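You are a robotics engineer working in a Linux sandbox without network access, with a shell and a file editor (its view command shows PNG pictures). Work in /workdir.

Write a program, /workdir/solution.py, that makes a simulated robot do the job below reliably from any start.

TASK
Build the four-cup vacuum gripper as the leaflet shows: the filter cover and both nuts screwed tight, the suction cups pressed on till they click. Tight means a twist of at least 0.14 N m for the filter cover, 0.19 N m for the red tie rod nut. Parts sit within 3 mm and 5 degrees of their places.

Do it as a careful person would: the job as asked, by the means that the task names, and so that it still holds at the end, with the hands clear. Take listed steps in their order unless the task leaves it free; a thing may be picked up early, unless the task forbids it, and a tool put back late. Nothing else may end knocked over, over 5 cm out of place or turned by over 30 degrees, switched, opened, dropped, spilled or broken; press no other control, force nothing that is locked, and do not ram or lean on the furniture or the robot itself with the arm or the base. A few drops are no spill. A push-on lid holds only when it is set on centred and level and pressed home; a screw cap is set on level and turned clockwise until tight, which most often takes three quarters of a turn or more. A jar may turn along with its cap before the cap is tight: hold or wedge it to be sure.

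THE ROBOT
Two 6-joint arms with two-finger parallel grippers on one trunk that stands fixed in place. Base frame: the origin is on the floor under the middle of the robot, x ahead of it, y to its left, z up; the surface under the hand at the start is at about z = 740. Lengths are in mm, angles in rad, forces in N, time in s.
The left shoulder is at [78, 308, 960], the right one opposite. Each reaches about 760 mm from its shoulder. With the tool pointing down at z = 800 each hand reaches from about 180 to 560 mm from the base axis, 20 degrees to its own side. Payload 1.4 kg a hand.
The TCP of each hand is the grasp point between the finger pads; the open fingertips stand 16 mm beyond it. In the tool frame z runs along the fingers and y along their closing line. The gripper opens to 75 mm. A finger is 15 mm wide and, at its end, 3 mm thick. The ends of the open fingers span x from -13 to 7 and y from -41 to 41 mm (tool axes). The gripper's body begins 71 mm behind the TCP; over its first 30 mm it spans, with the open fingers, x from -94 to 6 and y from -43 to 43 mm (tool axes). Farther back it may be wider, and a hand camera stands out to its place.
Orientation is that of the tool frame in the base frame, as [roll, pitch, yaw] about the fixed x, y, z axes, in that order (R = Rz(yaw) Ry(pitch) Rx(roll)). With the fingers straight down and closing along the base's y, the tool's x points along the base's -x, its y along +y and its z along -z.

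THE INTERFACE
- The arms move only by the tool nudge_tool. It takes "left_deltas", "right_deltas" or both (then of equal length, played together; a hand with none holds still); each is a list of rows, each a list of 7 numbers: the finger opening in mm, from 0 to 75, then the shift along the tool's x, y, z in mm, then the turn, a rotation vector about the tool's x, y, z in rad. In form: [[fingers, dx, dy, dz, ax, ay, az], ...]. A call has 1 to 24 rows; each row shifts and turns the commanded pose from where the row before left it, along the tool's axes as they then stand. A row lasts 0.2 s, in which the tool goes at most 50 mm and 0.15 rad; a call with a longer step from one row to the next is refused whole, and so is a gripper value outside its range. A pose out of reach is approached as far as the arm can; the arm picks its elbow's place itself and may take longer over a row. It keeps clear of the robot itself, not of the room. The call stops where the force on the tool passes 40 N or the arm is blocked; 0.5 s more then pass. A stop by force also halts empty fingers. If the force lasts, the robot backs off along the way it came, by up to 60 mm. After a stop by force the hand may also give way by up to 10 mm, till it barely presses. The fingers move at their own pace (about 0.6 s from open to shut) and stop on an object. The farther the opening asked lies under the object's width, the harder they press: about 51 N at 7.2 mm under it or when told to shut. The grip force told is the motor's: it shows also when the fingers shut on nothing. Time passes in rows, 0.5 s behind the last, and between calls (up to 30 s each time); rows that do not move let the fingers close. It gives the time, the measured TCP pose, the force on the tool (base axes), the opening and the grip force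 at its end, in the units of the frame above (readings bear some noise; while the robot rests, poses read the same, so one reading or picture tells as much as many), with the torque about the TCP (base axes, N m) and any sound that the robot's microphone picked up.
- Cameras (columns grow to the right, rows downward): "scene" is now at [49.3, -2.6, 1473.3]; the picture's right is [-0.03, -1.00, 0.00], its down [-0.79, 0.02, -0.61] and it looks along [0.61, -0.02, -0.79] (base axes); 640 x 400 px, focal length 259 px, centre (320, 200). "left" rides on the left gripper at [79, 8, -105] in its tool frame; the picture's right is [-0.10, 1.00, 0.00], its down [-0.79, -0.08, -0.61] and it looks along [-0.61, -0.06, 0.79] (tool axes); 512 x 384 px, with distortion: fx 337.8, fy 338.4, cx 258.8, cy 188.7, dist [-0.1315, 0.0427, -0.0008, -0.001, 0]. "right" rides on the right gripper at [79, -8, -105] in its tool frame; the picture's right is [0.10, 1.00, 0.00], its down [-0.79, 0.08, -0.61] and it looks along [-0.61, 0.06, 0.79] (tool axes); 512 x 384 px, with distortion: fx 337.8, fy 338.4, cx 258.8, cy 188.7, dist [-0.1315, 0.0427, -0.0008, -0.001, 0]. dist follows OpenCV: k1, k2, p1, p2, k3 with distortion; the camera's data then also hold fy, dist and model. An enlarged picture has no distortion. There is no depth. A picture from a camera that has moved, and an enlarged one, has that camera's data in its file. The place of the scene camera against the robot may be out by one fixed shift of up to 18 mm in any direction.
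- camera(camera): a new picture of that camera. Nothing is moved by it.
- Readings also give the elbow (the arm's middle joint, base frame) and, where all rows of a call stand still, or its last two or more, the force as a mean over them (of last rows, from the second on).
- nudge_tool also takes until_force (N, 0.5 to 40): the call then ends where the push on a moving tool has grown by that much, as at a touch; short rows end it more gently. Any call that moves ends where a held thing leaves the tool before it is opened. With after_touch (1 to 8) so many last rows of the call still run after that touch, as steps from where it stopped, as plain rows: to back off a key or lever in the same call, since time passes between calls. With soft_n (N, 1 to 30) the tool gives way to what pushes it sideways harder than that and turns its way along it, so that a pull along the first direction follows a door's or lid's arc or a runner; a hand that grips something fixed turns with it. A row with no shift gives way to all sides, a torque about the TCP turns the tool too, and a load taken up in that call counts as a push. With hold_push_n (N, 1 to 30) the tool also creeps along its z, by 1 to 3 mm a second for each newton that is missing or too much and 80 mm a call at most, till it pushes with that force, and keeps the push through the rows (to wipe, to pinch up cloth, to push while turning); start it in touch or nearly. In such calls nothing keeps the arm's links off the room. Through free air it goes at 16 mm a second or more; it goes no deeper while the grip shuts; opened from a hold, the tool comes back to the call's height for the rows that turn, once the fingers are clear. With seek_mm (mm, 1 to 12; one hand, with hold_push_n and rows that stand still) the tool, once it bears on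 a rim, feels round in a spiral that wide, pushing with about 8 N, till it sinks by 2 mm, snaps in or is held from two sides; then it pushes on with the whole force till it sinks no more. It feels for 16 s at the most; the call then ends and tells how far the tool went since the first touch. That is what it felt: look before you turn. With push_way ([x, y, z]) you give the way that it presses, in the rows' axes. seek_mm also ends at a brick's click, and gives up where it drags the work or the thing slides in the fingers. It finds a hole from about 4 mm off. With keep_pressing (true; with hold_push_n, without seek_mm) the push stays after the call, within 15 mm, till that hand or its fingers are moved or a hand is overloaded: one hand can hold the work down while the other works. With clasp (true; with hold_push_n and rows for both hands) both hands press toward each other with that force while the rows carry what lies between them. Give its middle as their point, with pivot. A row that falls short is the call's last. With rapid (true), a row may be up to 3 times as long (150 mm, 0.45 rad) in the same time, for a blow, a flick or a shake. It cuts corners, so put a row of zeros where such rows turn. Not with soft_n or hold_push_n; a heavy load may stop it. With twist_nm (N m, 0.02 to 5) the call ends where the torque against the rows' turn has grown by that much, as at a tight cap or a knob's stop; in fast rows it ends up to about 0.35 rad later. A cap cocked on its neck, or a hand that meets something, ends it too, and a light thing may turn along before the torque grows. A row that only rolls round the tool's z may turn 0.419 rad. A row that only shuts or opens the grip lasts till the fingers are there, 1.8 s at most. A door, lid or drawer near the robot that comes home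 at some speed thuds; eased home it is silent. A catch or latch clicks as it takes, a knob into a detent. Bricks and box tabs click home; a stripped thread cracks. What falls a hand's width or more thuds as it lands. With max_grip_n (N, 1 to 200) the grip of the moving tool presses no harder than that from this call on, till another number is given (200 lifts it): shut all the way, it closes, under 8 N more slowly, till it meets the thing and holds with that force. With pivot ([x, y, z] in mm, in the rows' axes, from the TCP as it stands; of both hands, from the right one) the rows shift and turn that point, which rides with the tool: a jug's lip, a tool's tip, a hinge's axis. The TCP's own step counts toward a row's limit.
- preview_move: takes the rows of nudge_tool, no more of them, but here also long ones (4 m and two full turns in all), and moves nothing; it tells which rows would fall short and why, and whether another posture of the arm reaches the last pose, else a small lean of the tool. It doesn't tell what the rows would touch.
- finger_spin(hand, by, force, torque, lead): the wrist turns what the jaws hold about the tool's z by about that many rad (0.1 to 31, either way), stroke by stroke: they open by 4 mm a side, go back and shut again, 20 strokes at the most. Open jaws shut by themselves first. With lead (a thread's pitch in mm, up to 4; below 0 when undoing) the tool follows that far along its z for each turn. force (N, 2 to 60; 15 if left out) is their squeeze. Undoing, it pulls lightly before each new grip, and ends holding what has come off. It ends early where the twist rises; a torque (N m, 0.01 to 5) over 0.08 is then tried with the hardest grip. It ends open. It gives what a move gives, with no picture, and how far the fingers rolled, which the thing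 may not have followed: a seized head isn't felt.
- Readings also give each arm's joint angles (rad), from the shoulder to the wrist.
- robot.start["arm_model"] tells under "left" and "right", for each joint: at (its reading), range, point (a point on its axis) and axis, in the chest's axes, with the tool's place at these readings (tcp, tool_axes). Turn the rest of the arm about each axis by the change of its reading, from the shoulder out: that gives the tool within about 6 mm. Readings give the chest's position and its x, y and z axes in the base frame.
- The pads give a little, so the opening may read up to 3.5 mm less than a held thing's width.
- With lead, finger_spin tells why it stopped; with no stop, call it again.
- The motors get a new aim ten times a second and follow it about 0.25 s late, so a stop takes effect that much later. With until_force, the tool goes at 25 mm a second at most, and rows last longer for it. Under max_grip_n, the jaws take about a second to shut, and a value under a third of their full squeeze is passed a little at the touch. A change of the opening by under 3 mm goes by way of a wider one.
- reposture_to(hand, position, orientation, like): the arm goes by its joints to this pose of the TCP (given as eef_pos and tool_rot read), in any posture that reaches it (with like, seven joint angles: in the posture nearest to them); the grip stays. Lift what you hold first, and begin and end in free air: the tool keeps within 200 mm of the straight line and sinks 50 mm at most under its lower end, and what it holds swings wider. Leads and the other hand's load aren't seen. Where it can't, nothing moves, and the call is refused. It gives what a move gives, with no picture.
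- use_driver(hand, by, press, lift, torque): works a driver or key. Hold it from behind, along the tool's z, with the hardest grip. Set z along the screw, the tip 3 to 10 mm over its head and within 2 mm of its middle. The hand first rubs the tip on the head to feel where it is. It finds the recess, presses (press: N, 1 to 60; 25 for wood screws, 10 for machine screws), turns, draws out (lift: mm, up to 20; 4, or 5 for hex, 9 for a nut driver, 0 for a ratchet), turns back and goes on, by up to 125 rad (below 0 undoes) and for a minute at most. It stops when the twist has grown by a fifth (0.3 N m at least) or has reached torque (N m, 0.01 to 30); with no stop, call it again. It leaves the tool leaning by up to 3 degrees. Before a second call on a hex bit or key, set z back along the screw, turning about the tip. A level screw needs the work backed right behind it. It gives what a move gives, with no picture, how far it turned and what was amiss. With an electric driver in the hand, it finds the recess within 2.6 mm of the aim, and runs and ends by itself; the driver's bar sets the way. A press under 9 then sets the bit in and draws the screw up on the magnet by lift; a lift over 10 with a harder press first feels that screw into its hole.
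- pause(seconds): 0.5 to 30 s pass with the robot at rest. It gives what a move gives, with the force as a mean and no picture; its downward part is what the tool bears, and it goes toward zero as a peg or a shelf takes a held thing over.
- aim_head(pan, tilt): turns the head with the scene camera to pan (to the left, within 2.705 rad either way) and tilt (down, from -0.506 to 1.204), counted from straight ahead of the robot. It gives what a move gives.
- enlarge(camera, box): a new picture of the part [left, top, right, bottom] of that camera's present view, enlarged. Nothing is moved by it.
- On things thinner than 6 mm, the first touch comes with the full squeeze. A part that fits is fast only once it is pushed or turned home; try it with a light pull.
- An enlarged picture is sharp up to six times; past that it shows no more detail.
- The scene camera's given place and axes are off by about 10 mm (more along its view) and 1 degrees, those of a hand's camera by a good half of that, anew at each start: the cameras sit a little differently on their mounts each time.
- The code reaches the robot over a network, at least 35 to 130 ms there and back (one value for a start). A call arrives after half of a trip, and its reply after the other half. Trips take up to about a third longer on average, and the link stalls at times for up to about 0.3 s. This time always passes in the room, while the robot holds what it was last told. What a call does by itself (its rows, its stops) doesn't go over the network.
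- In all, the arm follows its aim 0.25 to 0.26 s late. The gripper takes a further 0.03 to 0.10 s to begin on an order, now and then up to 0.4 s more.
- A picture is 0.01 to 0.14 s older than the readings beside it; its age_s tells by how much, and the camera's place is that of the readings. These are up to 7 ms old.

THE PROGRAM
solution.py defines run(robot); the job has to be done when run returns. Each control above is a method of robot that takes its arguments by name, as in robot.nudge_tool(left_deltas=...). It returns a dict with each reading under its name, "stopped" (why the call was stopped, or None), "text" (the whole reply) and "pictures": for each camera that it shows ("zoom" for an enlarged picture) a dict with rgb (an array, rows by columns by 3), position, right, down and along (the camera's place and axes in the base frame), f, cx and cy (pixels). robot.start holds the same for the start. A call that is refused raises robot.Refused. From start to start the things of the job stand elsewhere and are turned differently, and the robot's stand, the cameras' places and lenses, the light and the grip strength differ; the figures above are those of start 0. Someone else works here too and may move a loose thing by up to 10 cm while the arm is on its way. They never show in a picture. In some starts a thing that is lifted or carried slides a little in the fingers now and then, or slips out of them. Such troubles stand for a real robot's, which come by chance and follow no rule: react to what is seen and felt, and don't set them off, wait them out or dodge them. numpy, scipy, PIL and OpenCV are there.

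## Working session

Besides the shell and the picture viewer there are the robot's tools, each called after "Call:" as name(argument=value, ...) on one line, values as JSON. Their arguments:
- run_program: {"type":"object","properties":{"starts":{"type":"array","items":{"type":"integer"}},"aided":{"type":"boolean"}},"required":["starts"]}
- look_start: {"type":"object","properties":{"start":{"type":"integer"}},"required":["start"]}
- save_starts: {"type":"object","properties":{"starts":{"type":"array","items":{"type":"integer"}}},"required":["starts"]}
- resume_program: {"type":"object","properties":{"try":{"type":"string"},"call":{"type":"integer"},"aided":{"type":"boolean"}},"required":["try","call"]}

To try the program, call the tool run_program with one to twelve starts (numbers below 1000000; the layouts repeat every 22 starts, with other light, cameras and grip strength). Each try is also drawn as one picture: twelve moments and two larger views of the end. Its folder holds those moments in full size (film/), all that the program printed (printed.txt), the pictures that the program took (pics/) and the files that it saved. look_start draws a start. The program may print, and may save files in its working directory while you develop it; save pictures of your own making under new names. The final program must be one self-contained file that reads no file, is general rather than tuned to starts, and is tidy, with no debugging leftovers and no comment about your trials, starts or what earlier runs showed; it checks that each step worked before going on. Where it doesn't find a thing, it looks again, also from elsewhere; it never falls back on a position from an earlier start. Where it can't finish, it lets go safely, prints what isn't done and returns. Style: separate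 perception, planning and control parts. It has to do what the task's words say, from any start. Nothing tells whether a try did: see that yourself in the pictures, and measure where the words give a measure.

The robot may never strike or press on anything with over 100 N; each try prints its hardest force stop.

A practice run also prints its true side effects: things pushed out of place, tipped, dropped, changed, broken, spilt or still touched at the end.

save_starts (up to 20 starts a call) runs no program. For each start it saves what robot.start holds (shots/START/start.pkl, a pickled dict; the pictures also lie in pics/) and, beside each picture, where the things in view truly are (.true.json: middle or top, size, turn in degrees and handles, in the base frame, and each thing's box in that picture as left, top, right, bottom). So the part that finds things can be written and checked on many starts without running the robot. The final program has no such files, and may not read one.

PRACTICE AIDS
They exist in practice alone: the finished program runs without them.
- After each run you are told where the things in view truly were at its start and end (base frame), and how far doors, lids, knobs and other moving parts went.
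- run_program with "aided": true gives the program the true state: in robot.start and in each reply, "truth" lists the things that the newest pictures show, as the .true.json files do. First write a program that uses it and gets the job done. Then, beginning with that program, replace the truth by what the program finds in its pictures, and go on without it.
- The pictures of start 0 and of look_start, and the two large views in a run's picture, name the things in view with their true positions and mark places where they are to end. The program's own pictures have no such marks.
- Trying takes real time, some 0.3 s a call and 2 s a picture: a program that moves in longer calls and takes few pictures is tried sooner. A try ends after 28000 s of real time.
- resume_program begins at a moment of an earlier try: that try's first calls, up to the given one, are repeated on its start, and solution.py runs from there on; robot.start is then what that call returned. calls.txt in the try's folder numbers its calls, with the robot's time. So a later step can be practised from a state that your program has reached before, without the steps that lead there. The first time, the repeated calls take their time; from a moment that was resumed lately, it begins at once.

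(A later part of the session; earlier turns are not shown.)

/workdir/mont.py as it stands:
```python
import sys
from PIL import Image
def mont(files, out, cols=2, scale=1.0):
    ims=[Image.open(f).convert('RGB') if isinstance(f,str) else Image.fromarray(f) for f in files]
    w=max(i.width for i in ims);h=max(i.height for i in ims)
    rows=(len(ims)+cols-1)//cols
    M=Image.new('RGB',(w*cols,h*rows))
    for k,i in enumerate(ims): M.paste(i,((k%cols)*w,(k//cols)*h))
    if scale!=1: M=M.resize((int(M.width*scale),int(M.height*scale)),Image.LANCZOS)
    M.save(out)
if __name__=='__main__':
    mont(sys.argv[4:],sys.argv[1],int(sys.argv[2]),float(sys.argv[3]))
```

```bash
cd /workdir; cat runs/003_start0/printed.txt | cut -c1-300 | head -100; ls runs/003_start0/pics | wc -l
```

```text
start t 0.0 [ 367.2 -259.2  961.9] [0. 0. 0.] [-0.9, 0.1, -0.8] [0.01, -0.01, 0.0] 75.1 None ['scene', 'right', 'left'] 0.0
[75, 0, 0, 0, 0, 0, 0]x1 t 0.8 [ 367.2 -259.3  961.9] [0. 0. 0.] [0.2, 0.3, 0.7] [0.01, -0.02, 0.0] 75.1 None [] 0.64
time_s: 0.8
left_eef_pos: [288.0, 425.0, 984.6]
left_tool_rot: [3.129, 0.005, -3.14]
left_wrist_force: [-0.2, 0.1, 0.9]
left_mean force: [0.14, -0.15, -0.15]
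left_ft_torque: [0.01, -0.01, 0.01]
left_grip_width: 75.1
left_finger_force: 0.0
left_joint angles: [-0.426, 0.094, 0.0, 1.709, 1.328, 1.581, -0.424]
left_elbow: [100.9, 319.1, 1222.9]
right_eef_pos: [367.2, -259.3, 961.9]
right_tool_rot: [3.14, -0.005, 3.14]
right_wrist_force: [0.2, 0.3, 0.7]
right_mean force: [0.24, -0.51, 0.21]
right_ft_torque: [0.01, -0.02, 0.0]
right_grip_width: 75.1
right_finger_force: 0.0
right_joint angles: [0.115, 0.318, 0.0, 1.527, 1.3, 1.569, 0.115]
right_elbow: [162.1, -288.0, 1210.9]
right joints allow a turn about the tool's z of: [1.92, -2.269]
chest position: [0.1, 0.0, 959.9]
chest axes: [[1.0, 0.0, 0.0], [0.0, 1.0, 0.0], [0.0, 0.0, 1.0]]
head pan, tilt: [-0.026, 0.909]
dict_keys(['stopped', 'text', 'time_s', 'left_eef_pos', 'left_tool_rot', 'left_wrist_force', 'left_mean force', 'left_ft_torque', 'left_grip_width', 'left_finger_force', 'left_joint angles', 'left_elbow', 'right_eef_pos', 'right_tool_rot', 'right_wrist_force', 'right_mean force', 'right_ft_torque', 
[75, 0, 0, 0, 0, 0, 0]x1 t 1.5 [ 367.2 -259.3  961.9] [0. 0. 0.] [0.0, -0.8, -1.0] [0.01, 0.01, -0.01] 75.1 None [] 1.22
[75, 0, 0, 25, 0, 0, 0]x2 t 2.5 [ 368.7 -258.8  915. ] [-0.   -0.29  0.  ] [0.8, 0.0, 1.6] [0.04, -0.02, -0.02] 75.1 None [] 1.92
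[75, 0, 0, 0, 0, 0, 0]x1 t 3.3 [ 368.6 -258.9  915. ] [-0.   -0.17  0.  ] [-0.5, 0.0, 0.1] [0.04, 0.02, 0.03] 75.1 None [] 2.49
[75, 0, 0, 0, 0, 0, 0]x1 t 4.0 [ 368.6 -258.9  915. ] [-0.   -0.17  0.  ] [0.0, -0.1, 0.8] [0.03, 0.0, 0.03] 75.1 None [] 3.02
pause t 6.6 [ 368.6 -258.9  914.9] [-0.   -0.17  0.  ] [-0.5, 0.0, 0.3] [-0.02, 0.0, -0.02] 75.1 None [] 4.51
[75, 1, 0, 0, 0, 0, 0]x1 t 7.3 [ 368.2 -259.2  914.4] [-0.   -0.17  0.  ] [0.5, 0.3, 0.9] [0.03, -0.03, 0.01] 75.1 None [] 5.74
[75, 1, 0, 0, 0, 0, 0]x1 t 8.1 [ 366.2 -259.1  911.7] [ 0.    0.11 -0.  ] [0.6, 0.7, 0.6] [-0.02, 0.02, -0.01] 75.1 None [] 6.42
[75, 1, 0, 0, 0, 0, 0]x1 t 8.8 [ 364.6 -258.7  911.6] [0.   0.23 0.06] [1.8, -0.7, 0.5] [0.0, 0.03, 0.03] 75.1 None [] 7.0
[75, 1, 0, 0, 0, 0, 0]x1 t 9.6 [ 363.4 -259.2  910.5] [0.   0.29 0.  ] [1.1, -0.6, -0.4] [-0.01, 0.0, 0.01] 75.1 None [] 7.57
[75, 1, 0, 0, 0, 0, 0]x1 t 10.3 [ 362.4 -259.2  911.1] [0.   0.23 0.07] [2.2, 0.4, 0.2] [-0.05, -0.01, 0.03] 75.1 None [] 8.15
[75, 1, 0, 0, 0, 0, 0]x1 t 11.1 [ 361.2 -259.3  911.2] [0.   0.29 0.  ] [0.8, -0.3, 0.8] [0.05, -0.02, -0.03] 75.1 None [] 8.7
[75, -1, 0, 0, 0, 0, 0]x1 t 11.8 [ 361.6 -258.9  911. ] [0.   0.23 0.  ] [-0.3, 0.3, 0.0] [-0.05, 0.01, 0.02] 75.1 None [] 9.29
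[75, -1, 0, 0, 0, 0, 0]x1 t 12.6 [ 361.6 -258.9  911.1] [0.   0.23 0.  ] [0.0, 0.2, -1.5] [-0.02, -0.01, 0.03] 75.1 None [] 10.4
[75, -1, 0, 0, 0, 0, 0]x1 t 13.3 [ 362.6 -260.   911.4] [ 0.    0.11 -0.11] [0.5, -0.1, -0.2] [-0.02, -0.03, -0.04] 75.1 None [] 10.97
[75, -1, 0, 0, 0, 0, 0]x1 t 14.1 [ 364.  -258.7  911.7] [-0.   -0.11 -0.  ] [0.0, -0.5, -0.4] [0.03, 0.0, -0.02] 75.1 None [] 11.55
[75, -1, 0, 0, 0, 0, 0]x1 t 14.8 [ 364.5 -258.5  911.5] [-0.   -0.    0.07] [-2.0, -0.1, -0.3] [0.0, 0.05, 0.03] 75.1 None [] 12.18
[75, -1, 0, 0, 0, 0, 0]x1 t 15.6 [ 366.9 -259.   912. ] [-0.   -0.11 -0.  ] [0.2, -0.6, -0.4] [0.01, -0.01, -0.02] 75.1 None [] 12.76
[75, -1, 0, 0, 0, 0, 0]x1 t 16.3 [ 366.9 -259.   912. ] [-0.   -0.11 -0.  ] [-0.2, 0.1, -0.4] [0.02, -0.03, -0.02] 75.1 None [] 13.3
[75, -1, 0, 0, 0, 0, 0]x1 t 17.1 [ 368.2 -258.9  911.1] [-0.   -0.11 -0.11] [-0.3, -0.3, -0.3] [-0.01, -0.02, 0.0] 75.1 None [] 13.89
[75, 0, 1, 0, 0, 0, 0]x1 t 17.8 [ 367.9 -258.4  911.2] [-0.   -0.11 -0.  ] [-0.2, -0.7, -0.3] [0.02, -0.03, 0.0] 75.1 None [] 15.0
[75, 0, 1, 0, 0, 0, 0]x1 t 18.6 [ 367.9 -258.   911.2] [-0.   -0.11 -0.  ] [-0.6, -0.8, -0.6] [0.0, 0.01, -0.05] 75.1 None [] 15.57
[75, 0, 1, 0, 0, 0, 0]x1 t 19.4 [ 368.8 -256.1  912.5] [-0.   -0.11  0.07] [-0.1, 0.2, 0.1] [-0.01, -0.05, 0.02] 75.1 None [] 16.2
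[75, 0, 1, 0, 0, 0, 0]x1 t 20.2 [ 368.9 -256.4  912.4] [-0.   -0.17  0.07] [0.5, 0.2, 0.0] [0.01, 0.0, 0.01] 75.1 None [] 16.8
[75, 0, 1, 0, 0, 0, 0]x1 t 21.0 [ 368.8 -255.   912.7] [-0.   -0.17  0.07] [-0.3, -0.1, -0.6] [0.02, 0.04, 0.01] 75.1 None [] 17.39
[75, 0, 1, 0, 0, 0, 0]x1 t 21.7 [ 368.7 -253.8  912.7] [-0.   -0.17  0.07] [-0.2, -0.6, 1.2] [0.0, -0.02, 0.05] 75.1 None [] 18.08
[75, 0, -1, 0, 0, 0, 0]x1 t 22.5 [ 368.8 -254.2  912.8] [-0.   -0.17  0.07] [-1.1, 0.0, 0.2] [-0.04, 0.0, 0.0] 75.1 None [] 18.78
[75, 0, -1, 0, 0, 0, 0]x1 t 23.2 [ 369.1 -255.3  912.6] [-0.   -0.17 -0.11] [-0.8, 0.4, 0.1] [0.04, 0.01, -0.02] 75.1 None [] 19.88
[75, 0, -1, 0, 0, 0, 0]x1 t 24.0 [ 368.7 -255.1  912.7] [-0.   -0.11 -0.  ] [0.1, -1.0, 0.9] [-0.02, 0.0, -0.04] 75.1 None [] 20.54
[75, 0, -1, 0, 0, 0, 0]x1 t 24.8 [ 368.2 -255.8  912.1] [-0.   -0.    0.07] [-1.7, -0.3, -1.1] [0.01, -0.03, -0.02] 75.1 None [] 21.29
[75, 0, -1, 0, 0, 0, 0]x1 t 25.6 [ 368.6 -256.9  912. ] [0. 0. 0.] [-0.4, 0.5, -0.8] [-0.01, -0.02, -0.02] 75.1 None [] 21.92
[75, 0, -1, 0, 0, 0, 0]x1 t 26.3 [ 368.6 -257.4  912.2] [-0.   -0.11 -0.  ] [2.1, 0.0, 0.5] [-0.02, 0.01, -0.04] 75.1 None [] 22.5
[75, 0, -1, 0, 0, 0, 0]x1 t 27.1 [ 369.  -258.8  912.4] [-0.   -0.11 -0.  ] [-1.0, -0.3, -0.4] [0.02, -0.01, 0.03] 75.1 None [] 23.1
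[75, 0, -1, 0, 0, 0, 0]x1 t 27.9 [ 369.6 -259.7  912.4] [-0.   -0.17  0.  ] [0.2, 0.1, 0.8] [-0.01, 0.01, -0.03] 75.1 None [] 23.7
[75, 0, 0, 1, 0, 0, 0]x1 t 28.6 [ 369.1 -259.7  912. ] [-0.   -0.11 -0.  ] [0.2, -0.7, -0.4] [0.02, 0.03, -0.01] 75.1 None [] 24.78
[75, 0, 0, 1, 0, 0, 0]x1 t 29.4 [ 369.8 -259.8  911.2] [-0.   -0.17 -0.11] [-0.1, -0.1, -0.6] [0.0, 0.0, -0.03] 75.1 None [] 25.35
[75, 0, 0, 1, 0, 0, 0]x1 t 30.1 [ 368.8 -259.6  909.8] [0. 0. 0.] [-1.5, 0.3, -0.3] [-0.03, -0.02, 0.01] 75.1 None [] 25.88
[75, 0, 0, 1, 0, 0, 0]x1 t 30.9 [ 369.  -259.8  909.4] [-0.   -0.11 -0.  ] [-0.1, -0.1, 0.0] [0.02, 0.03, -0.02] 75.1 None [] 26.42
[75, 0, 0, 1, 0, 0, 0]x1 t 31.6 [ 369.9 -259.3  907.9] [-0.   -0.29  0.  ] [-0.4, 0.8, 0.0] [-0.01, -0.03, -0.02] 75.1 None [] 27.0
[75, 0, 0, 1, 0, 0, 0]x1 t 32.4 [ 368.9 -259.   906.5] [-0.   -0.17  0.  ] [0.4, 0.0, 0.8] [-0.01, 0.02, 0.0] 75.1 None [] 27.57
[75, 0, 0, -1, 0, 0, 0]x1 t 33.1 [ 368.5 -259.5  906.7] [-0.   -0.06  0.  ] [-1.2, 0.2, 0.9] [0.01, -0.01, -0.03] 75.1 None [] 28.14
[75, 0, 0, -1, 0, 0, 0]x1 t 33.9 [ 368.  -260.   907.4] [ 0.    0.11 -0.  ] [-0.2, 0.4, 0.1] [-0.01, -0.03, 0.01] 75.1 None [] 29.21
[75, 0, 0, -1, 0, 0, 0]x1 t 34.7 [ 368.1 -259.6  908.2] [ 0.    0.11 -0.  ] [0.0, 0.5, -0.1] [0.01, -0.02, -0.02] 75.1 None [] 29.79
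[75, 0, 0, -1, 0, 0, 0]x1 t 35.4 [ 368.5 -260.   909.6] [ 0.    0.11 -0.  ] [-0.5, 0.3, 0.6] [-0.01, -0.02, 0.01] 75.1 None [] 30.38
[75, 0, 0, -1, 0, 0, 0]x1 t 36.2 [ 368.5 -260.   909.6] [ 0.    0.11 -0.  ] [-0.1, 0.5, 0.8] [0.02, 0.0, 0.02] 75.1 None [] 30.95
[75, 0, 0, -1, 0, 0, 0]x1 t 36.9 [ 369.  -259.9  910.8] [0. 0. 0.] [1.3, -0.8, -0.3] [-0.01, -0.03, 0.01] 75.1 None [] 31.58
[75, 0, 0, -1, 0, 0, 0]x1 t 37.7 [ 368.5 -260.2  911.1] [0.   0.23 0.  ] [-0.4, -0.8, -0.6] [-0.02, 0.01, -0.02] 75.1 None [] 32.17
[75, 0, 0, -1, 0, 0, 0]x1 t 38.4 [ 368.1 -259.2  912.1] [-0.11  0.29  0.07] [-2.1, 0.3, -0.9] [0.03, 0.02, 0.01] 75.1 None [] 32.77
[75, 0, 0, 0, 0.01, 0, 0]x1 t 39.2 [ 368.  -260.6  912.1] [-0.47  0.23  0.12] [0.6, -0.3, 0.2] [-0.02, 0.03, -0.04] 75.1 None [] 33.86
[75, 0, 0, 0, 0.01, 0, 0]x1 t 39.9 [ 369.6 -260.9  913.9] [-0.87  0.23  0.12] [-0.1, 0.5, 0.1] [0.03, 0.02, -0.01] 75.1 None [] 34.62
[75, 0, 0, 0, 0.01, 0, 0]x1 t 40.7 [ 369.7 -261.6  913.9] [-1.39  0.12  0.13] [-0.5, -0.1, 0.1] [0.0, -0.03, 0.0] 75.1 None [] 35.23
[75, 0, 0, 0, 0.01, 0, 0]x1 t 41.5 [ 369.5 -261.5  913.9] [-2.19  0.11  0.2 ] [-0.5, 0.1, 0.1] [0.01, 0.01, -0.01] 75.1 None [] 35.88
[75, 0, 0, 0, -0.01, 0, 0]x1 t 42.2 [ 369.7 -261.5  913.9] [-1.79  0.11  0.19] [-0.2, 0.5, 0.5] [0.01, -0.02, 0.04] 75.1 None [] 36.54
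[75, 0, 0, 0, -0.01, 0, 0]x1 t 43.0 [ 369.6 -261.3  913.9] [-1.39  0.12  0.07] [0.1, 0.1, 0.5] [0.02, -0.01, -0.03] 75.1 None [] 37.07
[75, 0, 0, 0, -0.01, 0, 0]x1 t 43.7 [ 368.5 -260.8  913.6] [-0.81  0.29  0.01] [0.7, 0.1, 0.7] [-0.05, -0.03, -0.03] 75.1 None [] 37.66
[75, 0, 0, 0, -0.01, 0, 0]x1 t 44.5 [ 369.2 -261.3  912.7] [-0.18  0.17 -0.11] [1.8, 0.4, 1.1] [-0.02, 0.04, -0.02] 75.1 None [] 38.84
[75, 0, 0, 0, -0.01, 0, 0]x1 t 45.2 [ 368.7 -260.9  912.9] [ 0.34  0.11 -0.35] [-3.1, 0.1, -0.1] [-0.03, -0.03, -0.02] 75.1 None [] 39.52
[75, 0, 0, 0, -0.01, 0, 0]x1 t 46.0 [ 369.  -260.8  913.9] [ 0.92  0.23 -0.01] [-1.1, -0.1, -1.1] [0.01, 0.0, 0.04] 75.1 None [] 40.11
[75, 0, 0, 0, 0, 0.01, 0]x1 t 46.8 [ 368.8 -260.9  914. ] [ 1.2   0.63 -0.01] [-1.7, -0.6, 0.1] [-0.03, -0.04, -0.02] 75.1 None [] 40.67
[75, 0, 0, 0, 0, 0.01, 0]x1 t 47.5 [ 368.4 -260.9  913.3] [1.09 0.92 0.11] [-0.7, 0.1, -0.5] [-0.03, -0.02, 0.0] 75.1 None [] 41.29
[75, 0, 0, 0, 0, 0.01, 0]x1 t 48.3 [ 369.2 -260.9  914. ] [1.09 1.55 0.16] [-2.1, -0.1, -0.2] [0.01, -0.02, -0.03] 75.1 None [] 41.91
[75, 0, 0, 0, 0, 0.01, 0]x1 t 49.0 [ 368.6 -261.2  914.7] [1.03 2.12 0.16] [-2.4, 0.4, 0.3] [-0.01, -0.01, -0.02] 75.1 None [] 42.48
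[75, 0, 0, 0, 0, -0.01, 0]x1 t 49.8 [ 369.7 -260.6  913.5] [0.97 1.83 0.22] [0.9, -0.3, 0.1] [0.0, 0.04, -0.04] 75.1 None [] 43.54
[75, 0, 0, 0, 0, -0.01, 0]x1 t 50.5 [ 369.8 -260.4  912.5] [1.14 1.61 0.28] [1.5, -0.4, -0.6] [-0.02, 0.03, -0.01] 75.1 None [] 44.1
[75, 0, 0, 0, 0, -0.01, 0]x1 t 51.3 [ 369.5 -260.2  912.8] [1.15 0.8  0.28] [0.5, 0.1, -0.4] [0.01, 0.04, 0.01] 75.1 None [] 44.7
[75, 0, 0, 0, 0, -0.01, 0]x1 t 52.0 [ 369.4 -260.5  912.9] [1.2  0.51 0.05] [1.6, 0.1, 0.4] [-0.03, -0.01, -0.02] 75.1 None [] 45.34
[75, 0, 0, 0, 0, -0.01, 0]x1 t 52.8 [ 368.8 -260.6  913.1] [ 1.2  -0.17  0.05] [1.2, -0.5, 1.1] [0.0, 0.03, -0.03] 75.1 None [] 45.95
[75, 0, 0, 0, 0, -0.01, 0]x1 t 53.5 [ 368.4 -260.7  913.5] [ 1.32 -0.86  0.19] [0.1, -0.6, -0.4] [0.02, 0.03, 0.0] 75.1 None [] 46.6
[75, 0, 0, 0, 0, 0, 0.01]x1 t 54.3 [ 368.5 -260.8  913.8] [ 1.32 -0.81 -0.17] [0.7, 0.2, 0.7] [0.02, -0.02, -0.03] 75.1 None [] 47.21
[75, 0, 0, 0, 0, 0, 0.01]x1 t 55.0 [ 368.7 -260.4  913.3] [ 1.31 -0.87 -0.74] [-0.2, -0.1, 0.2] [0.02, -0.02, 0.03] 75.1 None [] 48.38
[75, 0, 0, 0, 0, 0, 0.01]x1 t 55.8 [ 368.7 -260.3  913.3] [ 1.3  -0.94 -1.43] [0.0, 0.3, -0.2] [-0.03, -0.03, 0.0] 75.1 None [] 49.01
[75, 0, 0, 0, 0, 0, 0.01]x1 t 56.6 [ 368.8 -260.7  913.4] [ 1.3  -0.94 -1.89] [0.1, 0.2, 0.4] [0.02, 0.01, 0.02] 75.1 None [] 49.62
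[75, 0, 0, 0, 0, 0, -0.01]x1 t 57.3 [ 368.9 -261.   913.4] [ 1.3  -0.88 -1.83] [0.1, 0.4, -0.3] [0.01, 0.0, 0.0] 75.1 None [] 50.31
[75, 0, 0, 0, 0, 0, -0.01]x1 t 58.1 [ 368.8 -260.8  913.3] [ 1.3  -0.94 -1.43] [0.0, 0.5, -0.2] [0.01, -0.01, 0.02] 75.1 None [] 50.94
[75, 0, 0, 0, 0, 0, -0.01]x1 t 58.8 [ 368.7 -261.   913.4] [ 1.31 -0.87 -0.68] [0.9, 0.7, -0.5] [0.0, -0.03, -0.02] 75.1 None [] 51.64
8
```

```bash
cd /workdir; cat > tmp/kin0.py <<'EOF'
import pickle,numpy as np
from scipy.spatial.transform import Rotation as Rot
np.set_printoptions(precision=3,suppress=True,linewidth=200)
for s in (0,1,6,12):
    S=pickle.load(open(f'shots/{s}/start.pkl','rb'))
    print(s,S['chest position'],S['chest axes'],S['head pan, tilt'])
    for h in('left','right'):
        m=S['arm_model'][h]
        P=np.array(m['point']);A=np.array(m['axis']);q=np.array(m['at'])
        # bring to reference posture
        q0=np.array([0,0,0,np.pi/2,np.pi/2,np.pi/2,0])
        R=np.eye(3);t=np.zeros(3);out=[]
        for i in range(7):
            out.append((R@P[i]+t,R@A[i]))
            if i==2: continue
            Ri=Rot.from_rotvec(A[i]/np.linalg.norm(A[i])*(q0[i]-q[i])).as_matrix()
            t=t+R@(P[i]-Ri@P[i]);R=R@Ri
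        print(h,'tcp',R@np.array(m['tcp'])+t,(R@np.array(m['tool_axes']).T).T.ravel())
        if s==0:
            for o in out: print('   ',o)
        print('  read',S[h+'_eef_pos'],np.array(m['tcp'])+S['chest position'])
        p=S['pictures'][h]; Rt=Rot.from_euler('xyz',S[h+'_tool_rot']).as_matrix()
        print('  cam',Rt.T@(p['position']-S[h+'_eef_pos']),Rt.T@p['right'],Rt.T@p['down'],Rt.T@p['along'],p['f'],p['fy'],p['cx'],p['cy'],p['dist'])
    p=S['pictures']['scene'];print({k:v for k,v in p.items() if k!='rgb'})
EOF
python3 tmp/kin0.py; python3 -c "
import numpy,scipy,cv2,PIL;print(numpy.__version__,scipy.__version__,cv2.__version__,PIL.__version__)"; python3 -c "import matplotlib"; which gcc g++ cc
```

```text
0 [0.1, 0.0, 959.9] [[1.0, 0.0, 0.0], [0.0, 1.0, 0.0], [0.0, 0.0, 1.0]] [-0.026, 0.909]
left tcp [280.984 299.936  83.69 ] [-1.  0.  0.  0.  1. -0. -0. -0. -1.]
    (array([ 60. , 300. , -40.9]), array([ 0.,  0., -1.]))
    (array([ 79.962, 299.959,   0.   ]), array([0., 1., 0.]))
    (array([ 79.962, 299.959,   0.   ]), array([0., 0., 0.]))
    (array([ 79.954, 299.976, 263.98 ]), array([ 0.,  1., -0.]))
    (array([324.996, 299.978, 324.006]), array([0., 1., 0.]))
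    (array([364.49 , 299.997, 250.03 ]), array([ 1., -0., -0.]))
    (array([324.984, 299.94 , 214.7  ]), array([0., 0., 1.]))
  read [288.0, 424.9, 984.6] [288.2 424.9 984.2]
  cam [  78.468    7.345 -104.709] [-0.098  0.995 -0.   ] [-0.787 -0.078 -0.612] [-0.609 -0.06   0.791] 337.8 338.4 258.8 188.7 [-0.132  0.043 -0.001 -0.001  0.   ]
right tcp [ 281.009 -300.      83.719] [-1.  0.  0.  0.  1. -0. -0. -0. -1.]
    (array([  60. , -300. ,  -40.9]), array([0., 0., 1.]))
    (array([  80.032, -299.995,    0.   ]), array([-0.,  1.,  0.]))
    (array([  80.032, -299.995,    0.   ]), array([0., 0., 0.]))
    (array([  79.964, -299.955,  263.941]), array([-0.,  1.,  0.]))
    (array([ 325.015, -299.95 ,  324.047]), array([-0.,  1.,  0.]))
    (array([ 364.426, -300.025,  250.038]), array([-1., -0.,  0.]))
    (array([ 324.942, -300.055,  214.745]), array([-0., -0., -1.]))
  read [367.2, -259.2, 961.9] [ 367.3 -259.1  961.7]
  cam [  79.608   -8.46  -104.217] [ 0.097  0.995 -0.   ] [-0.787  0.077 -0.612] [-0.609  0.06   0.791] 337.8 338.4 258.8 188.7 [-0.132  0.043 -0.001 -0.001  0.   ]
{'position': array([  49.3,   -2.6, 1473.3]), 'right': array([-0.027, -1.   ,  0.   ]), 'down': array([-0.789,  0.021, -0.615]), 'along': array([ 0.614, -0.017, -0.789]), 'f': 259.3, 'cx': 320.0, 'cy': 200.0, 'age_s': 0.102}
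1 [-0.2, -0.1, 959.9] [[1.0, 0.0, 0.0], [0.0, 1.0, 0.0], [0.0, 0.0, 1.0]] [0.012, 1.007]
left tcp [280.962 299.965  83.714] [-1. -0.  0. -0.  1.  0. -0.  0. -1.]
  read [320.7, 90.8, 962.4] [320.6  90.6 962.5]
  cam [  79.913    7.685 -105.145] [-0.098  0.995 -0.002] [-0.786 -0.079 -0.613] [-0.61  -0.058  0.79 ] 337.8 338.4 258.8 188.7 [-0.132  0.043 -0.001 -0.001  0.   ]
right tcp [ 280.952 -300.018   83.673] [-1.  0.  0.  0.  1. -0. -0. -0. -1.]
  read [342.4, -196.0, 961.8] [ 342.1 -196.   961.8]
  cam [  78.612   -6.873 -103.783] [ 0.096  0.995 -0.001] [-0.787  0.075 -0.613] [-0.61   0.059  0.79 ] 337.8 338.4 258.8 188.7 [-0.132  0.043 -0.001 -0.001  0.   ]
{'position': array([  40.9,    1.1, 1464.4]), 'right': array([ 0.012, -1.   ,  0.   ]), 'down': array([-0.845, -0.01 , -0.534]), 'along': array([ 0.534,  0.007, -0.845]), 'f': 318.4, 'cx': 320.0, 'cy': 200.0, 'age_s': 0.098}
6 [-0.0, 0.1, 959.8] [[1.0, 0.0004, 0.0], [-0.0004, 1.0, 0.0], [0.0, 0.0, 1.0]] [0.187, 1.079]
left tcp [281.053 300.006  83.72 ] [-1.  0. -0.  0.  1. -0.  0. -0. -1.]
  read [286.3, 169.9, 1008.2] [ 286.3  170.  1007.9]
  cam [  81.312    8.565 -103.215] [-0.096  0.995 -0.   ] [-0.786 -0.076 -0.613] [-0.61  -0.058  0.79 ] 337.8 338.4 258.8 188.7 [-0.132  0.043 -0.001 -0.001  0.   ]
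right tcp [ 281.016 -300.039   83.698] [-1.  0. -0.  0.  1.  0.  0.  0. -1.]
  read [310.2, -126.2, 1008.4] [ 310.  -126.4 1008.1]
  cam [  78.78    -7.786 -104.167] [0.098 0.995 0.   ] [-0.786  0.078 -0.613] [-0.61  0.06  0.79] 337.8 338.4 258.8 188.7 [-0.132  0.043 -0.001 -0.001  0.   ]
{'position': array([  32.8,   15. , 1458.4]), 'right': array([ 0.187, -0.982,  0.   ]), 'down': array([-0.866, -0.165, -0.473]), 'along': array([ 0.465,  0.088, -0.881]), 'f': 269.3, 'cx': 320.0, 'cy': 200.0, 'age_s': 0.089}
12 [-0.1, -0.0, 960.0] [[1.0, 0.0, 0.0], [0.0, 1.0, 0.0], [0.0, 0.0, 1.0]] [0.278, 0.915]
left tcp [281.032 299.974  83.677] [-1. -0. -0. -0.  1.  0.  0.  0. -1.]
  read [230.4, 499.4, 961.4] [230.4 499.2 961.3]
  cam [  78.504    7.474 -104.814] [-0.097  0.995 -0.001] [-0.787 -0.077 -0.612] [-0.609 -0.059  0.791] 337.8 338.4 258.8 188.7 [-0.132  0.043 -0.001 -0.001  0.   ]
right tcp [ 280.967 -300.016   83.66 ] [-1. -0.  0. -0.  1.  0. -0.  0. -1.]
  read [287.0, -424.1, 958.9] [ 286.8 -424.2  958.9]
  cam [  79.476   -8.41  -104.388] [ 0.097  0.995 -0.002] [-0.787  0.076 -0.612] [-0.609  0.062  0.791] 337.8 338.4 258.8 188.7 [-0.132  0.043 -0.001 -0.001  0.   ]
{'position': array([  45.3,   26.1, 1472.7]), 'right': array([ 0.275, -0.962,  0.   ]), 'down': array([-0.762, -0.218, -0.61 ]), 'along': array([ 0.587,  0.168, -0.792]), 'f': 244.0, 'cx': 320.0, 'cy': 200.0, 'age_s': 0.028}
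2.3.5 1.16.1 4.12.0 12.3.0Traceback (most recent call last):
  File "<string>", line 1, in <module>
    import matplotlib
ModuleNotFoundError: No module named 'matplotlib'
which: no gcc in (/usr/local/sbin:/usr/local/bin:/usr/sbin:/usr/bin:/sbin:/bin)
which: no g++ in (/usr/local/sbin:/usr/local/bin:/usr/sbin:/usr/bin:/sbin:/bin)
which: no cc in (/usr/local/sbin:/usr/local/bin:/usr/sbin:/usr/bin:/sbin:/bin)
```

```bash
mkdir -p /workdir/src /workdir/exp; cd /workdir; cat > src/a_base.py <<'EOF'
"""Builds the four-cup vacuum gripper of the leaflet with two arms and three cameras."""
import itertools
import math

import cv2
import numpy as np
from scipy.optimize import least_squares
from scipy.spatial.transform import Rotation

# ======================================================================================
# Geometry helpers
# ======================================================================================

UP = np.array([0.0, 0.0, 1.0])
RAD = math.pi / 180


def vec(*values):
    return np.array(values, float)


def unit(v):
    return np.asarray(v, float) / max(np.linalg.norm(v), 1e-12)


def norm(v):
    return float(np.linalg.norm(v))


def wrap(angle):
    return (angle + math.pi) % (2 * math.pi) - math.pi


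def rot(rotvec):
    return cv2.Rodrigues(np.asarray(rotvec, float).reshape(3, 1))[0]


def rotvec(matrix):
    return Rotation.from_matrix(matrix).as_rotvec()


def rot_z(angle):
    c, s = math.cos(angle), math.sin(angle)
    return np.array([[c, -s, 0], [s, c, 0], [0, 0, 1.0]])


def rot_y(angle):
    c, s = math.cos(angle), math.sin(angle)
    return np.array([[c, 0, s], [0, 1.0, 0], [-s, 0, c]])


def rot_x(angle):
    c, s = math.cos(angle), math.sin(angle)
    return np.array([[1.0, 0, 0], [0, c, -s], [0, s, c]])


def angle_between(a, b):
    return math.atan2(norm(np.cross(a, b)), float(np.dot(a, b)))


def turn_onto(a, b):
    """The smallest rotation that takes direction a to direction b."""
    axis = np.cross(a, b)
    if norm(axis) < 1e-9:
        axis = np.cross(a, vec(1, 0.01, 0.02))
    return rot(unit(axis) * angle_between(a, b))


def heading(angle):
    return vec(math.cos(angle), math.sin(angle), 0)


def azimuth(v):
    return math.atan2(v[1], v[0])


class Pose:
    """A rigid transform: rotation matrix R and position p."""

    def __init__(self, R=None, p=None):
        self.R = np.eye(3) if R is None else np.array(R, float)
        self.p = np.zeros(3) if p is None else np.array(p, float)

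    def __mul__(self, other):
        return Pose(self.R @ other.R, self.R @ other.p + self.p)

    def __call__(self, points):
        return np.asarray(points, float) @ self.R.T + self.p

    @property
    def axis(self):
        return self.R[:, 2]

    @property
    def yaw(self):
        return azimuth(self.R[:, 0])

    def inv(self):
        return Pose(self.R.T, -self.R.T @ self.p)

    def shifted(self, shift):
        return Pose(self.R, self.p + shift)

    def nudged(self, twist):
        """Shifted by twist[:3] and turned about its own origin by twist[3:], in the outer axes."""
        return Pose(rot(twist[3:]) @ self.R, self.p + twist[:3])

    def turned_about(self, R, point):
        return Pose(R @ self.R, R @ (self.p - point) + point)

    def twist_to(self, other):
        return np.r_[other.p - self.p, rotvec(other.R @ self.R.T)]


def tool_axes(direction, lean):
    """Tool orientation with a level closing line: the fingers point down, leaning by `lean`
    toward the azimuth `direction`, and the camera sits on the side opposite to `direction`."""
    return rot_z(direction) @ rot_y(-lean) @ np.diag([-1.0, 1.0, -1.0])


# ======================================================================================
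# Arm kinematics
# ======================================================================================

SIDE = {'left': 1.0, 'right': -1.0}
SHOULDER_X, SHOULDER_Y, SHOULDER_Z, SHOULDER_OUT = 60.0, 300.0, 960.0, 20.0
UPPER_ARM, FOREARM, WRIST_DROP = 264.0, (245.0, 60.0), 74.0
TOOL_OFFSET, TOOL_LENGTH = 44.0, 166.3
JOINT_LOW = vec(-2.583, -1.535, 0.035, -1.535, 0.035, -2.059)
JOINT_HIGH = vec(3.019, 2.059, 3.054, 1.535, 3.106, 2.059)


def shoulder(hand):
    return vec(SHOULDER_X, SIDE[hand] * SHOULDER_Y, SHOULDER_Z)


def arm_frames(hand, q):
    """The frames behind the six joints, and the tool pose last."""
    s = SIDE[hand]
    steps = [Pose(rot_z(-s * q[0]), shoulder(hand)),
             Pose(rot_y(q[1]), (SHOULDER_OUT, 0, 0)),
             Pose(rot_y(q[2] - math.pi / 2), (0, 0, UPPER_ARM)),
             Pose(rot_y(q[3] - math.pi / 2), (FOREARM[0], 0, FOREARM[1])),
             Pose(rot_x(s * (q[4] - math.pi / 2)), (0, 0, -WRIST_DROP)),
             Pose(rot_z(s * q[5])),
             Pose(np.diag([-1.0, 1.0, -1.0]), (-TOOL_OFFSET, 0, -TOOL_LENGTH))]
    return list(itertools.accumulate(steps, lambda a, b: a * b))


def tool_pose(hand, q):
    return arm_frames(hand, q)[-1]


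def joints_for(hand, pose, margin=0.03):
    """Elbow-up joint angles for a tool pose, or None where it is out of reach."""
    s = SIDE[hand]
    wrist = pose((-TOOL_OFFSET, 0, -TOOL_LENGTH)) - shoulder(hand)
    swing = azimuth(wrist)
    R = rot_z(-swing) @ pose.R @ np.diag([-1.0, 1.0, -1.0])
    pitch = math.atan2(R[0, 2], R[2, 2])
    side_tilt = -math.asin(np.clip(R[1, 2], -1, 1))
    roll = math.atan2(R[1, 0], R[1, 1])
    x = math.hypot(wrist[0], wrist[1]) - SHOULDER_OUT + WRIST_DROP * math.sin(pitch)
    z = wrist[2] + WRIST_DROP * math.cos(pitch)
    span, forearm = math.hypot(x, z), math.hypot(*FOREARM)
    if not 120 < span < UPPER_ARM + forearm - 3:
        return None
    upper = math.atan2(x, z) - math.acos((UPPER_ARM ** 2 + span ** 2 - forearm ** 2) / (2 * UPPER_ARM * span))
    lower = math.atan2(FOREARM[1], FOREARM[0]) - math.atan2(z - UPPER_ARM * math.cos(upper),
                                                            x - UPPER_ARM * math.sin(upper))
    q = vec(-s * swing, upper, lower - upper + math.pi / 2, wrap(pitch - lower + math.pi / 2),
            s * side_tilt + math.pi / 2, s * roll)
    if np.any(q < JOINT_LOW + margin) or np.any(q > JOINT_HIGH - margin):
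        return None
    return q
EOF
cat > exp/common.py <<'EOF'

import pickle, time
np.set_printoptions(precision=2, suppress=True, linewidth=200)
class X:
    def __init__(s, robot):
        s.robot=robot; s.r=dict(robot.start); s.grip={'left':75,'right':75}; s.log=[]
    def pose(s,h): return Pose(Rotation.from_euler('xyz', s.r[h+'_tool_rot']).as_matrix(), s.r[h+'_eef_pos'])
    def q(s,h): return np.delete(np.array(s.r[h+'_joint angles']),2)
    def call(s,name,**k):
        r=getattr(s.robot,name)(**k)
        if 'left_eef_pos' in r: s.r=r
        if r.get('stopped'): print('STOPPED',name,r['stopped'])
        return r
    def path(s,h,poses,**k):
        cur=s.pose(h); rows=[]
        for P in poses:
            d=cur.inv()*P; rows.append([s.grip[h],*d.p,*rotvec(d.R)]); cur=P
        rows=[[float(v) for v in r] for r in rows]
        for i in range(0,len(rows),24): r=s.call('nudge_tool',**{h+'_deltas':rows[i:i+24]},**k)
        return r
    def line(s,h,T,step=40,**k):
        c=s.pose(h); tw=c.twist_to(T); n=max(1,math.ceil(max(norm(tw[:3])/step,norm(tw[3:])/0.13)))
        return s.path(h,[c.nudged(tw*(i+1)/n) for i in range(n)],**k)
    def joint(s,h,q1):
        q0=s.q(h)
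        for n in range(1,100):
            P=[tool_pose(h,q0+(q1-q0)*i/n) for i in range(n+1)]
            P[0]=s.pose(h)
            if all(norm(a.twist_to(b)[:3])<48 and norm(a.twist_to(b)[3:])<0.145 for a,b in zip(P,P[1:])): break
        return s.path(h,P[1:])
    def goto(s,h,T):
        q=joints_for(h,T)
        if q is None: print('unreachable',T.p); return None
        return s.joint(h,q)
    def park(s,h):
        a=SIDE[h]*1.25
        s.goto(h,Pose(tool_axes(a,0),shoulder(h)+270*heading(a)+UP*40))
    def snap(s,cam,box=None,tag=None):
        r=s.robot.enlarge(camera=cam,box=[float(b) for b in box]) if box is not None else s.robot.camera(camera=cam)
        p=dict(r['pictures']['zoom' if box is not None else cam])
        p['cam']=cam; p['box']=box; p['tag']=tag; p['truth']=r.get('truth'); p['read']={k:v for k,v in s.r.items() if k not in('pictures','text','truth','arm_model')}
        p['jpg']=None
        s.log.append(p); return p
    def save(s):
        pickle.dump(s.log,open('log.pkl','wb'))
EOF
cat > mk.sh <<'EOF'
#!/bin/bash
cat "$@" > /workdir/solution.py
EOF
chmod +x mk.sh
cat > tmp/kin1.py <<'EOF'
import sys,pickle; sys.path.insert(0,'src')
from a_base import *
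np.set_printoptions(precision=3,suppress=True,linewidth=200)
for s in (0,6):
    S=pickle.load(open(f'shots/{s}/start.pkl','rb'))
    for h in('left','right'):
        q=np.delete(np.array(S[h+'_joint angles']),2)
        T=Pose(Rotation.from_euler('xyz', S[h+'_tool_rot']).as_matrix(), S[h+'_eef_pos'])
        print(tool_pose(h,q).twist_to(T), joints_for(h,T)-q)
for h in SIDE:
  for i in range(5):
    q=vec(.3,.8,1.2,1.0,1.5,0)+np.random.uniform(-.5,.5,6); r=joints_for(h,tool_pose(h,q)); print(None if r is None else abs(r-q).max())
for z in (755,790,850,880,910,950,1000):
    out=[]
    for lean in (0,10,20,30,35,40,45,50,60):
        rs=[r for r in range(50,900,5) if joints_for('right',Pose(tool_axes(0,lean*RAD),(60+r,-300,z))) is not None]
        out.append((rs[0],rs[-1]))
    print(z,out)
EOF
python3 tmp/kin1.py
cat > exp/e1.py <<'EOF'
def run(robot):
    x=X(robot); t0=time.time()
    x.park('left'); x.park('right')
    x.call('aim_head',pan=x.r['head pan, tilt'][0],tilt=1.0)
    p=x.snap('scene')
    C=Pose(np.c_[p['right'],p['down'],p['along']],p['position'])
    W=np.array([[a,b,750] for a in(200,800) for b in(-620,760)]); c=C.inv()(W); uv=c[:,:2]/c[:,2:]*p['f']+[p['cx'],p['cy']]
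    lo=np.maximum(uv.min(0),0); hi=np.minimum(uv.max(0),[640,400])
    nx=math.ceil((hi[0]-lo[0]-20)/140); ny=math.ceil((hi[1]-lo[1]-15)/85)
    for v in np.linspace(lo[1],hi[1]-100,ny):
        for u in np.linspace(lo[0],hi[0]-160,nx):
            x.snap('scene',[round(u),round(v),round(u)+160,round(v)+100])
    x.save(); print(time.time()-t0, nx,ny)
EOF
./mk.sh src/a_base.py exp/common.py exp/e1.py
```

```text
[ 0.354 -0.144  0.198 -0.    -0.001 -0.   ] [ 0.001 -0.    -0.001 -0.    -0.001  0.   ]
[-0.248 -0.096 -0.141  0.     0.001 -0.002] [-0.001  0.     0.     0.001 -0.     0.001]
[-0.032  0.354 -0.17   0.001  0.001  0.001] [-0.001  0.001  0.     0.001  0.     0.   ]
[ 0.358  0.496  0.218  0.    -0.002  0.002] [ 0.001  0.001 -0.003 -0.     0.001 -0.   ]
4.440892098500626e-16
2.220446049250313e-16
4.440892098500626e-16
2.220446049250313e-16
3.3306690738754696e-16
2.220446049250313e-16
1.3322676295501878e-15
5.551115123125783e-17
4.440892098500626e-16
1.1102230246251565e-16
755 [(95, 485), (135, 530), (180, 570), (220, 610), (245, 630), (265, 650), (280, 670), (295, 685), (325, 715)]
790 [(75, 480), (115, 525), (160, 565), (210, 610), (230, 630), (255, 650), (275, 670), (295, 685), (330, 715)]
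850 [(50, 470), (50, 510), (50, 555), (70, 600), (165, 620), (205, 640), (240, 660), (270, 680), (320, 715)]
880 [(50, 460), (50, 500), (50, 545), (55, 590), (80, 610), (105, 635), (130, 655), (230, 675), (300, 710)]
910 [(50, 440), (50, 490), (50, 535), (50, 580), (60, 605), (85, 625), (110, 645), (135, 670), (260, 705)]
950 [(50, 410), (50, 470), (50, 515), (50, 565), (60, 585), (75, 610), (90, 635), (110, 655), (160, 695)]
1000 [(110, 340), (85, 425), (70, 490), (55, 535), (60, 560), (75, 585), (90, 610), (100, 635), (125, 675)]
```

Call:
run_program(starts=[0,1,2,3], aided=true)

```text
start 0: the program ran to its end; ended at 6 s after 12 calls; force stops 0; side effects: none; picture: runs/004_start0/film.png
truly, at the start (base frame, mm): gripper flange middle [449.0, -29.0, 796.0], turned -165.0 degrees; filter element middle [622.0, 58.0, 753.0], turned -39.0 degrees; spacer tube middle [571.0, 125.0, 762.0], turned 28.0 degrees; spacer tube middle [487.0, 123.0, 762.0], turned -123.0 degrees; carrier bar middle [525.0, 474.0, 763.0], turned -43.0 degrees; keeper bar middle [475.0, 332.0, 752.0], turned 176.0 degrees; cup plunger middle [433.0, -136.0, 770.0], turned -142.0 degrees; coil spring middle [389.0, 81.0, 750.0], turned -13.0 degrees; cup plunger middle [278.0, -405.0, 770.0], turned -85.0 degrees; coil spring middle [304.0, -65.0, 750.0], turned 106.0 degrees; cup plunger middle [297.0, -280.0, 770.0], turned 113.0 degrees; coil spring middle [338.0, -439.0, 758.0], turned 68.0 degrees; cup plunger middle [477.0, -484.0, 770.0], turned 157.0 degrees; filter cover middle [292.0, 153.0, 752.0], turned -176.0 degrees; red tie rod nut middle [290.0, -200.0, 755.0], turned -68.0 degrees; red tie rod nut middle [355.0, -272.0, 763.0], turned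 15.0 degrees
truly, at the end (base frame, mm): gripper flange middle [449.0, -29.0, 796.0], turned -165.0 degrees; filter element middle [622.0, 58.0, 753.0], turned -39.0 degrees; spacer tube middle [571.0, 125.0, 762.0], turned 28.0 degrees; spacer tube middle [487.0, 123.0, 762.0], turned -123.0 degrees; carrier bar middle [525.0, 474.0, 763.0], turned -43.0 degrees; keeper bar middle [475.0, 332.0, 752.0], turned 176.0 degrees; cup plunger middle [433.0, -136.0, 770.0], turned -142.0 degrees; coil spring middle [389.0, 81.0, 750.0], turned -13.0 degrees; cup plunger middle [278.0, -405.0, 770.0], turned -85.0 degrees; coil spring middle [304.0, -65.0, 750.0], turned 106.0 degrees; cup plunger middle [297.0, -280.0, 770.0], turned 113.0 degrees; coil spring middle [338.0, -439.0, 758.0], turned 68.0 degrees; cup plunger middle [477.0, -484.0, 770.0], turned 157.0 degrees; filter cover middle [292.0, 153.0, 752.0], turned -176.0 degrees; red tie rod nut middle [290.0, -200.0, 755.0], turned -68.0 degrees; red tie rod nut middle [355.0, -272.0, 763.0], turned 15.0 degrees
10.846447944641113 4 2

start 1: the program ran to its end; ended at 9 s after 19 calls; force stops 0; side effects: none; picture: runs/004_start1/film.png
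truly, at the start (base frame, mm): gripper flange middle [559.0, 63.0, 796.0], turned -95.0 degrees; spacer tube middle [345.0, 111.0, 762.0], turned -88.0 degrees; spacer tube middle [403.0, 65.0, 762.0], turned 156.0 degrees; carrier bar middle [497.0, 403.0, 766.0], turned -14.0 degrees; keeper bar middle [555.0, 316.0, 752.0], turned 173.0 degrees; coil spring middle [516.0, -72.0, 750.0], turned -95.0 degrees; cup plunger middle [317.0, -60.0, 770.0], turned 98.0 degrees; coil spring middle [537.0, -114.0, 750.0], turned 27.0 degrees; cup plunger middle [401.0, -48.0, 770.0], turned -140.0 degrees; coil spring middle [750.0, -222.0, 750.0], turned -152.0 degrees; coil spring middle [482.0, -435.0, 750.0], turned 128.0 degrees; cup plunger middle [403.0, -345.0, 778.0], turned 27.0 degrees; filter cover middle [443.0, 164.0, 752.0], turned -50.0 degrees; red tie rod nut middle [567.0, -74.0, 755.0], turned -179.0 degrees; red tie rod nut middle [705.0, -165.0, 755.0], turned -9.0 degrees; suction cup middle [687.0, -82.0, 752.0], turned -105.0 degrees
truly, at the end (base frame, mm): gripper flange middle [559.0, 63.0, 796.0], turned -95.0 degrees; filter element middle [333.0, 490.0, 753.0], turned 87.0 degrees; spacer tube middle [345.0, 111.0, 762.0], turned -88.0 degrees; spacer tube middle [403.0, 65.0, 762.0], turned 156.0 degrees; carrier bar middle [497.0, 403.0, 766.0], turned -14.0 degrees; keeper bar middle [555.0, 316.0, 752.0], turned 173.0 degrees; coil spring middle [516.0, -72.0, 750.0], turned -95.0 degrees; cup plunger middle [317.0, -60.0, 770.0], turned 98.0 degrees; coil spring middle [537.0, -114.0, 750.0], turned 27.0 degrees; cup plunger middle [401.0, -48.0, 770.0], turned -140.0 degrees; coil spring middle [750.0, -222.0, 750.0], turned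 -152.0 degrees; cup plunger middle [656.0, -394.0, 770.0], turned -171.0 degrees; coil spring middle [482.0, -435.0, 750.0], turned 128.0 degrees; cup plunger middle [403.0, -345.0, 778.0], turned 27.0 degrees; filter cover middle [443.0, 164.0, 752.0], turned -50.0 degrees; red tie rod nut middle [567.0, -74.0, 755.0], turned -179.0 degrees
STOPPED nudge_tool stopped in row 10 (right hand): the arm was blocked; the commanded pose is now the measured one
15.488839864730835 5 3

start 2: the program ran to its end; ended at 8 s after 16 calls; force stops 0; side effects: none; picture: runs/004_start2/film.png
truly, at the start (base frame, mm): gripper flange middle [486.0, 67.0, 796.0], turned -92.0 degrees; filter element middle [296.0, 188.0, 753.0], turned -68.0 degrees; spacer tube middle [514.0, 315.0, 770.0], turned 30.0 degrees; spacer tube middle [638.0, 262.0, 762.0], turned -132.0 degrees; carrier bar middle [480.0, 465.0, 766.0], turned 18.0 degrees; keeper bar middle [581.0, 76.0, 744.0], turned 92.0 degrees; coil spring middle [575.0, -276.0, 758.0], turned 162.0 degrees; cup plunger middle [503.0, -341.0, 778.0], turned -1.0 degrees; coil spring middle [440.0, -300.0, 758.0], turned -83.0 degrees; cup plunger middle [571.0, -164.0, 778.0], turned -179.0 degrees; coil spring middle [317.0, -391.0, 749.0], turned 178.0 degrees; cup plunger middle [357.0, -163.0, 758.0], turned 6.0 degrees; coil spring middle [627.0, -58.0, 750.0], turned -88.0 degrees; cup plunger middle [440.0, -384.0, 770.0], turned -42.0 degrees; filter cover middle [319.0, 75.0, 752.0], turned -43.0 degrees; red tie rod nut middle [405.0, -67.0, 755.0], turned 96.0 degrees
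truly, at the end (base frame, mm): gripper flange middle [486.0, 67.0, 796.0], turned -92.0 degrees; filter element middle [296.0, 188.0, 753.0], turned -68.0 degrees; spacer tube middle [514.0, 315.0, 770.0], turned 30.0 degrees; spacer tube middle [638.0, 262.0, 762.0], turned -132.0 degrees; carrier bar middle [480.0, 465.0, 766.0], turned 18.0 degrees; keeper bar middle [581.0, 76.0, 744.0], turned 92.0 degrees; coil spring middle [575.0, -276.0, 758.0], turned 162.0 degrees; cup plunger middle [503.0, -341.0, 778.0], turned -1.0 degrees; coil spring middle [440.0, -300.0, 758.0], turned -83.0 degrees; cup plunger middle [571.0, -164.0, 778.0], turned -179.0 degrees; coil spring middle [317.0, -391.0, 749.0], turned 178.0 degrees; cup plunger middle [357.0, -163.0, 758.0], turned 6.0 degrees; coil spring middle [627.0, -58.0, 750.0], turned -88.0 degrees; cup plunger middle [440.0, -384.0, 770.0], turned -42.0 degrees; filter cover middle [319.0, 75.0, 752.0], turned -43.0 degrees; red tie rod nut middle [405.0, -67.0, 755.0], turned 96.0 degrees
STOPPED nudge_tool stopped in row 8 (right hand): the arm was blocked; the commanded pose is now the measured one
13.314825057983398 4 3

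start 3: the program ran to its end; ended at 7 s after 12 calls; force stops 0; side effects: none; picture: runs/004_start3/film.png
truly, at the start (base frame, mm): gripper flange middle [547.0, 50.0, 796.0], turned -90.0 degrees; filter element middle [447.0, 548.0, 753.0], turned 22.0 degrees; spacer tube middle [696.0, 62.0, 762.0], turned -7.0 degrees; spacer tube middle [540.0, 561.0, 762.0], turned 101.0 degrees; carrier bar middle [499.0, 439.0, 766.0], turned -1.0 degrees; keeper bar middle [404.0, 267.0, 752.0], turned 66.0 degrees; coil spring middle [457.0, -88.0, 750.0], turned 137.0 degrees; cup plunger middle [629.0, 69.0, 770.0], turned -28.0 degrees; coil spring middle [298.0, -92.0, 750.0], turned 137.0 degrees; cup plunger middle [646.0, -50.0, 770.0], turned -52.0 degrees; coil spring middle [432.0, -178.0, 758.0], turned -169.0 degrees; cup plunger middle [413.0, -249.0, 778.0], turned 145.0 degrees; coil spring middle [364.0, -325.0, 758.0], turned -141.0 degrees; cup plunger middle [527.0, -384.0, 770.0], turned -2.0 degrees; filter cover middle [515.0, 189.0, 752.0], turned 41.0 degrees; red tie rod nut middle [373.0, -38.0, 755.0], turned 166.0 degrees
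truly, at the end (base frame, mm): gripper flange middle [547.0, 50.0, 796.0], turned -90.0 degrees; filter element middle [447.0, 548.0, 753.0], turned 22.0 degrees; spacer tube middle [696.0, 62.0, 762.0], turned -7.0 degrees; spacer tube middle [540.0, 561.0, 762.0], turned 101.0 degrees; carrier bar middle [499.0, 439.0, 766.0], turned -1.0 degrees; keeper bar middle [404.0, 267.0, 752.0], turned 66.0 degrees; coil spring middle [457.0, -88.0, 750.0], turned 137.0 degrees; cup plunger middle [629.0, 69.0, 770.0], turned -28.0 degrees; coil spring middle [298.0, -92.0, 750.0], turned 137.0 degrees; cup plunger middle [646.0, -50.0, 770.0], turned -52.0 degrees; coil spring middle [432.0, -178.0, 758.0], turned -169.0 degrees; cup plunger middle [413.0, -249.0, 778.0], turned 145.0 degrees; coil spring middle [364.0, -325.0, 758.0], turned -141.0 degrees; cup plunger middle [527.0, -384.0, 770.0], turned -2.0 degrees; filter cover middle [515.0, 189.0, 752.0], turned 41.0 degrees; red tie rod nut middle [373.0, -38.0, 755.0], turned 166.0 degrees
STOPPED nudge_tool stopped in row 10 (right hand): the arm was blocked; the commanded pose is now the measured one
11.3880295753479 4 2
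```

```bash
cd /workdir; ls runs; ls runs/*start3; cat runs/*start[123]/printed.txt
```

```text
001_start0
003_start0
004_start0
004_start1
004_start2
004_start3
calls.txt
film
film.png
log.pkl
pics
printed.txt
solution.py
STOPPED nudge_tool stopped in row 10 (right hand): the arm was blocked; the commanded pose is now the measured one
15.488839864730835 5 3
STOPPED nudge_tool stopped in row 8 (right hand): the arm was blocked; the commanded pose is now the measured one
13.314825057983398 4 3
STOPPED nudge_tool stopped in row 10 (right hand): the arm was blocked; the commanded pose is now the measured one
11.3880295753479 4 2
```

```bash
cd /workdir; python3 - <<'EOF'
import pickle,os
for s in range(4):
    L=pickle.load(open(f'runs/004_start{s}/log.pkl','rb'))
    r=L[0]['read']; print(s,r['right_eef_pos'],r['right_tool_rot'],r['right_joint angles'],r['right_wrist_force'],r['left_eef_pos'], os.path.getmtime(f'runs/004_start{s}/log.pkl')%1000, os.path.getmtime(f'runs/004_start{s}/solution.py')%1000)
EOF
python3 mont.py tmp/a.png 2 1 runs/004_start[0-3]/film/11*.png
```

```text
0 [145.3, -554.3, 1000.2] [-3.136, -0.002, 1.888] [-1.244, 0.157, 0.0, 1.576, 1.412, 1.576, 0.007] [0.2, -0.3, 0.9] [144.9, 554.7, 999.3] 513.396897315979 501.47827529907227
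1 [207.1, -529.2, 993.7] [-3.13, -0.005, 2.091] [-1.0, 0.175, 0.0, 1.581, 1.391, 1.583, 0.051] [0.5, -0.5, -0.6] [144.9, 556.9, 1000.4] 517.8288974761963 501.32272458076477
2 [185.2, -530.4, 988.6] [-3.131, -0.004, 2.312] [-1.033, 0.126, 0.0, 1.66, 1.358, 1.581, -0.202] [-0.1, 0.3, 0.7] [145.6, 558.6, 998.4] 516.1808974742889 501.82299304008484
3 [203.4, -520.6, 1003.4] [-3.129, -0.007, 2.07] [-1.0, 0.143, 0.0, 1.58, 1.428, 1.581, 0.072] [0.3, 0.1, 0.2] [145.2, 554.7, 999.1] 515.1688973903656 502.85830450057983
```

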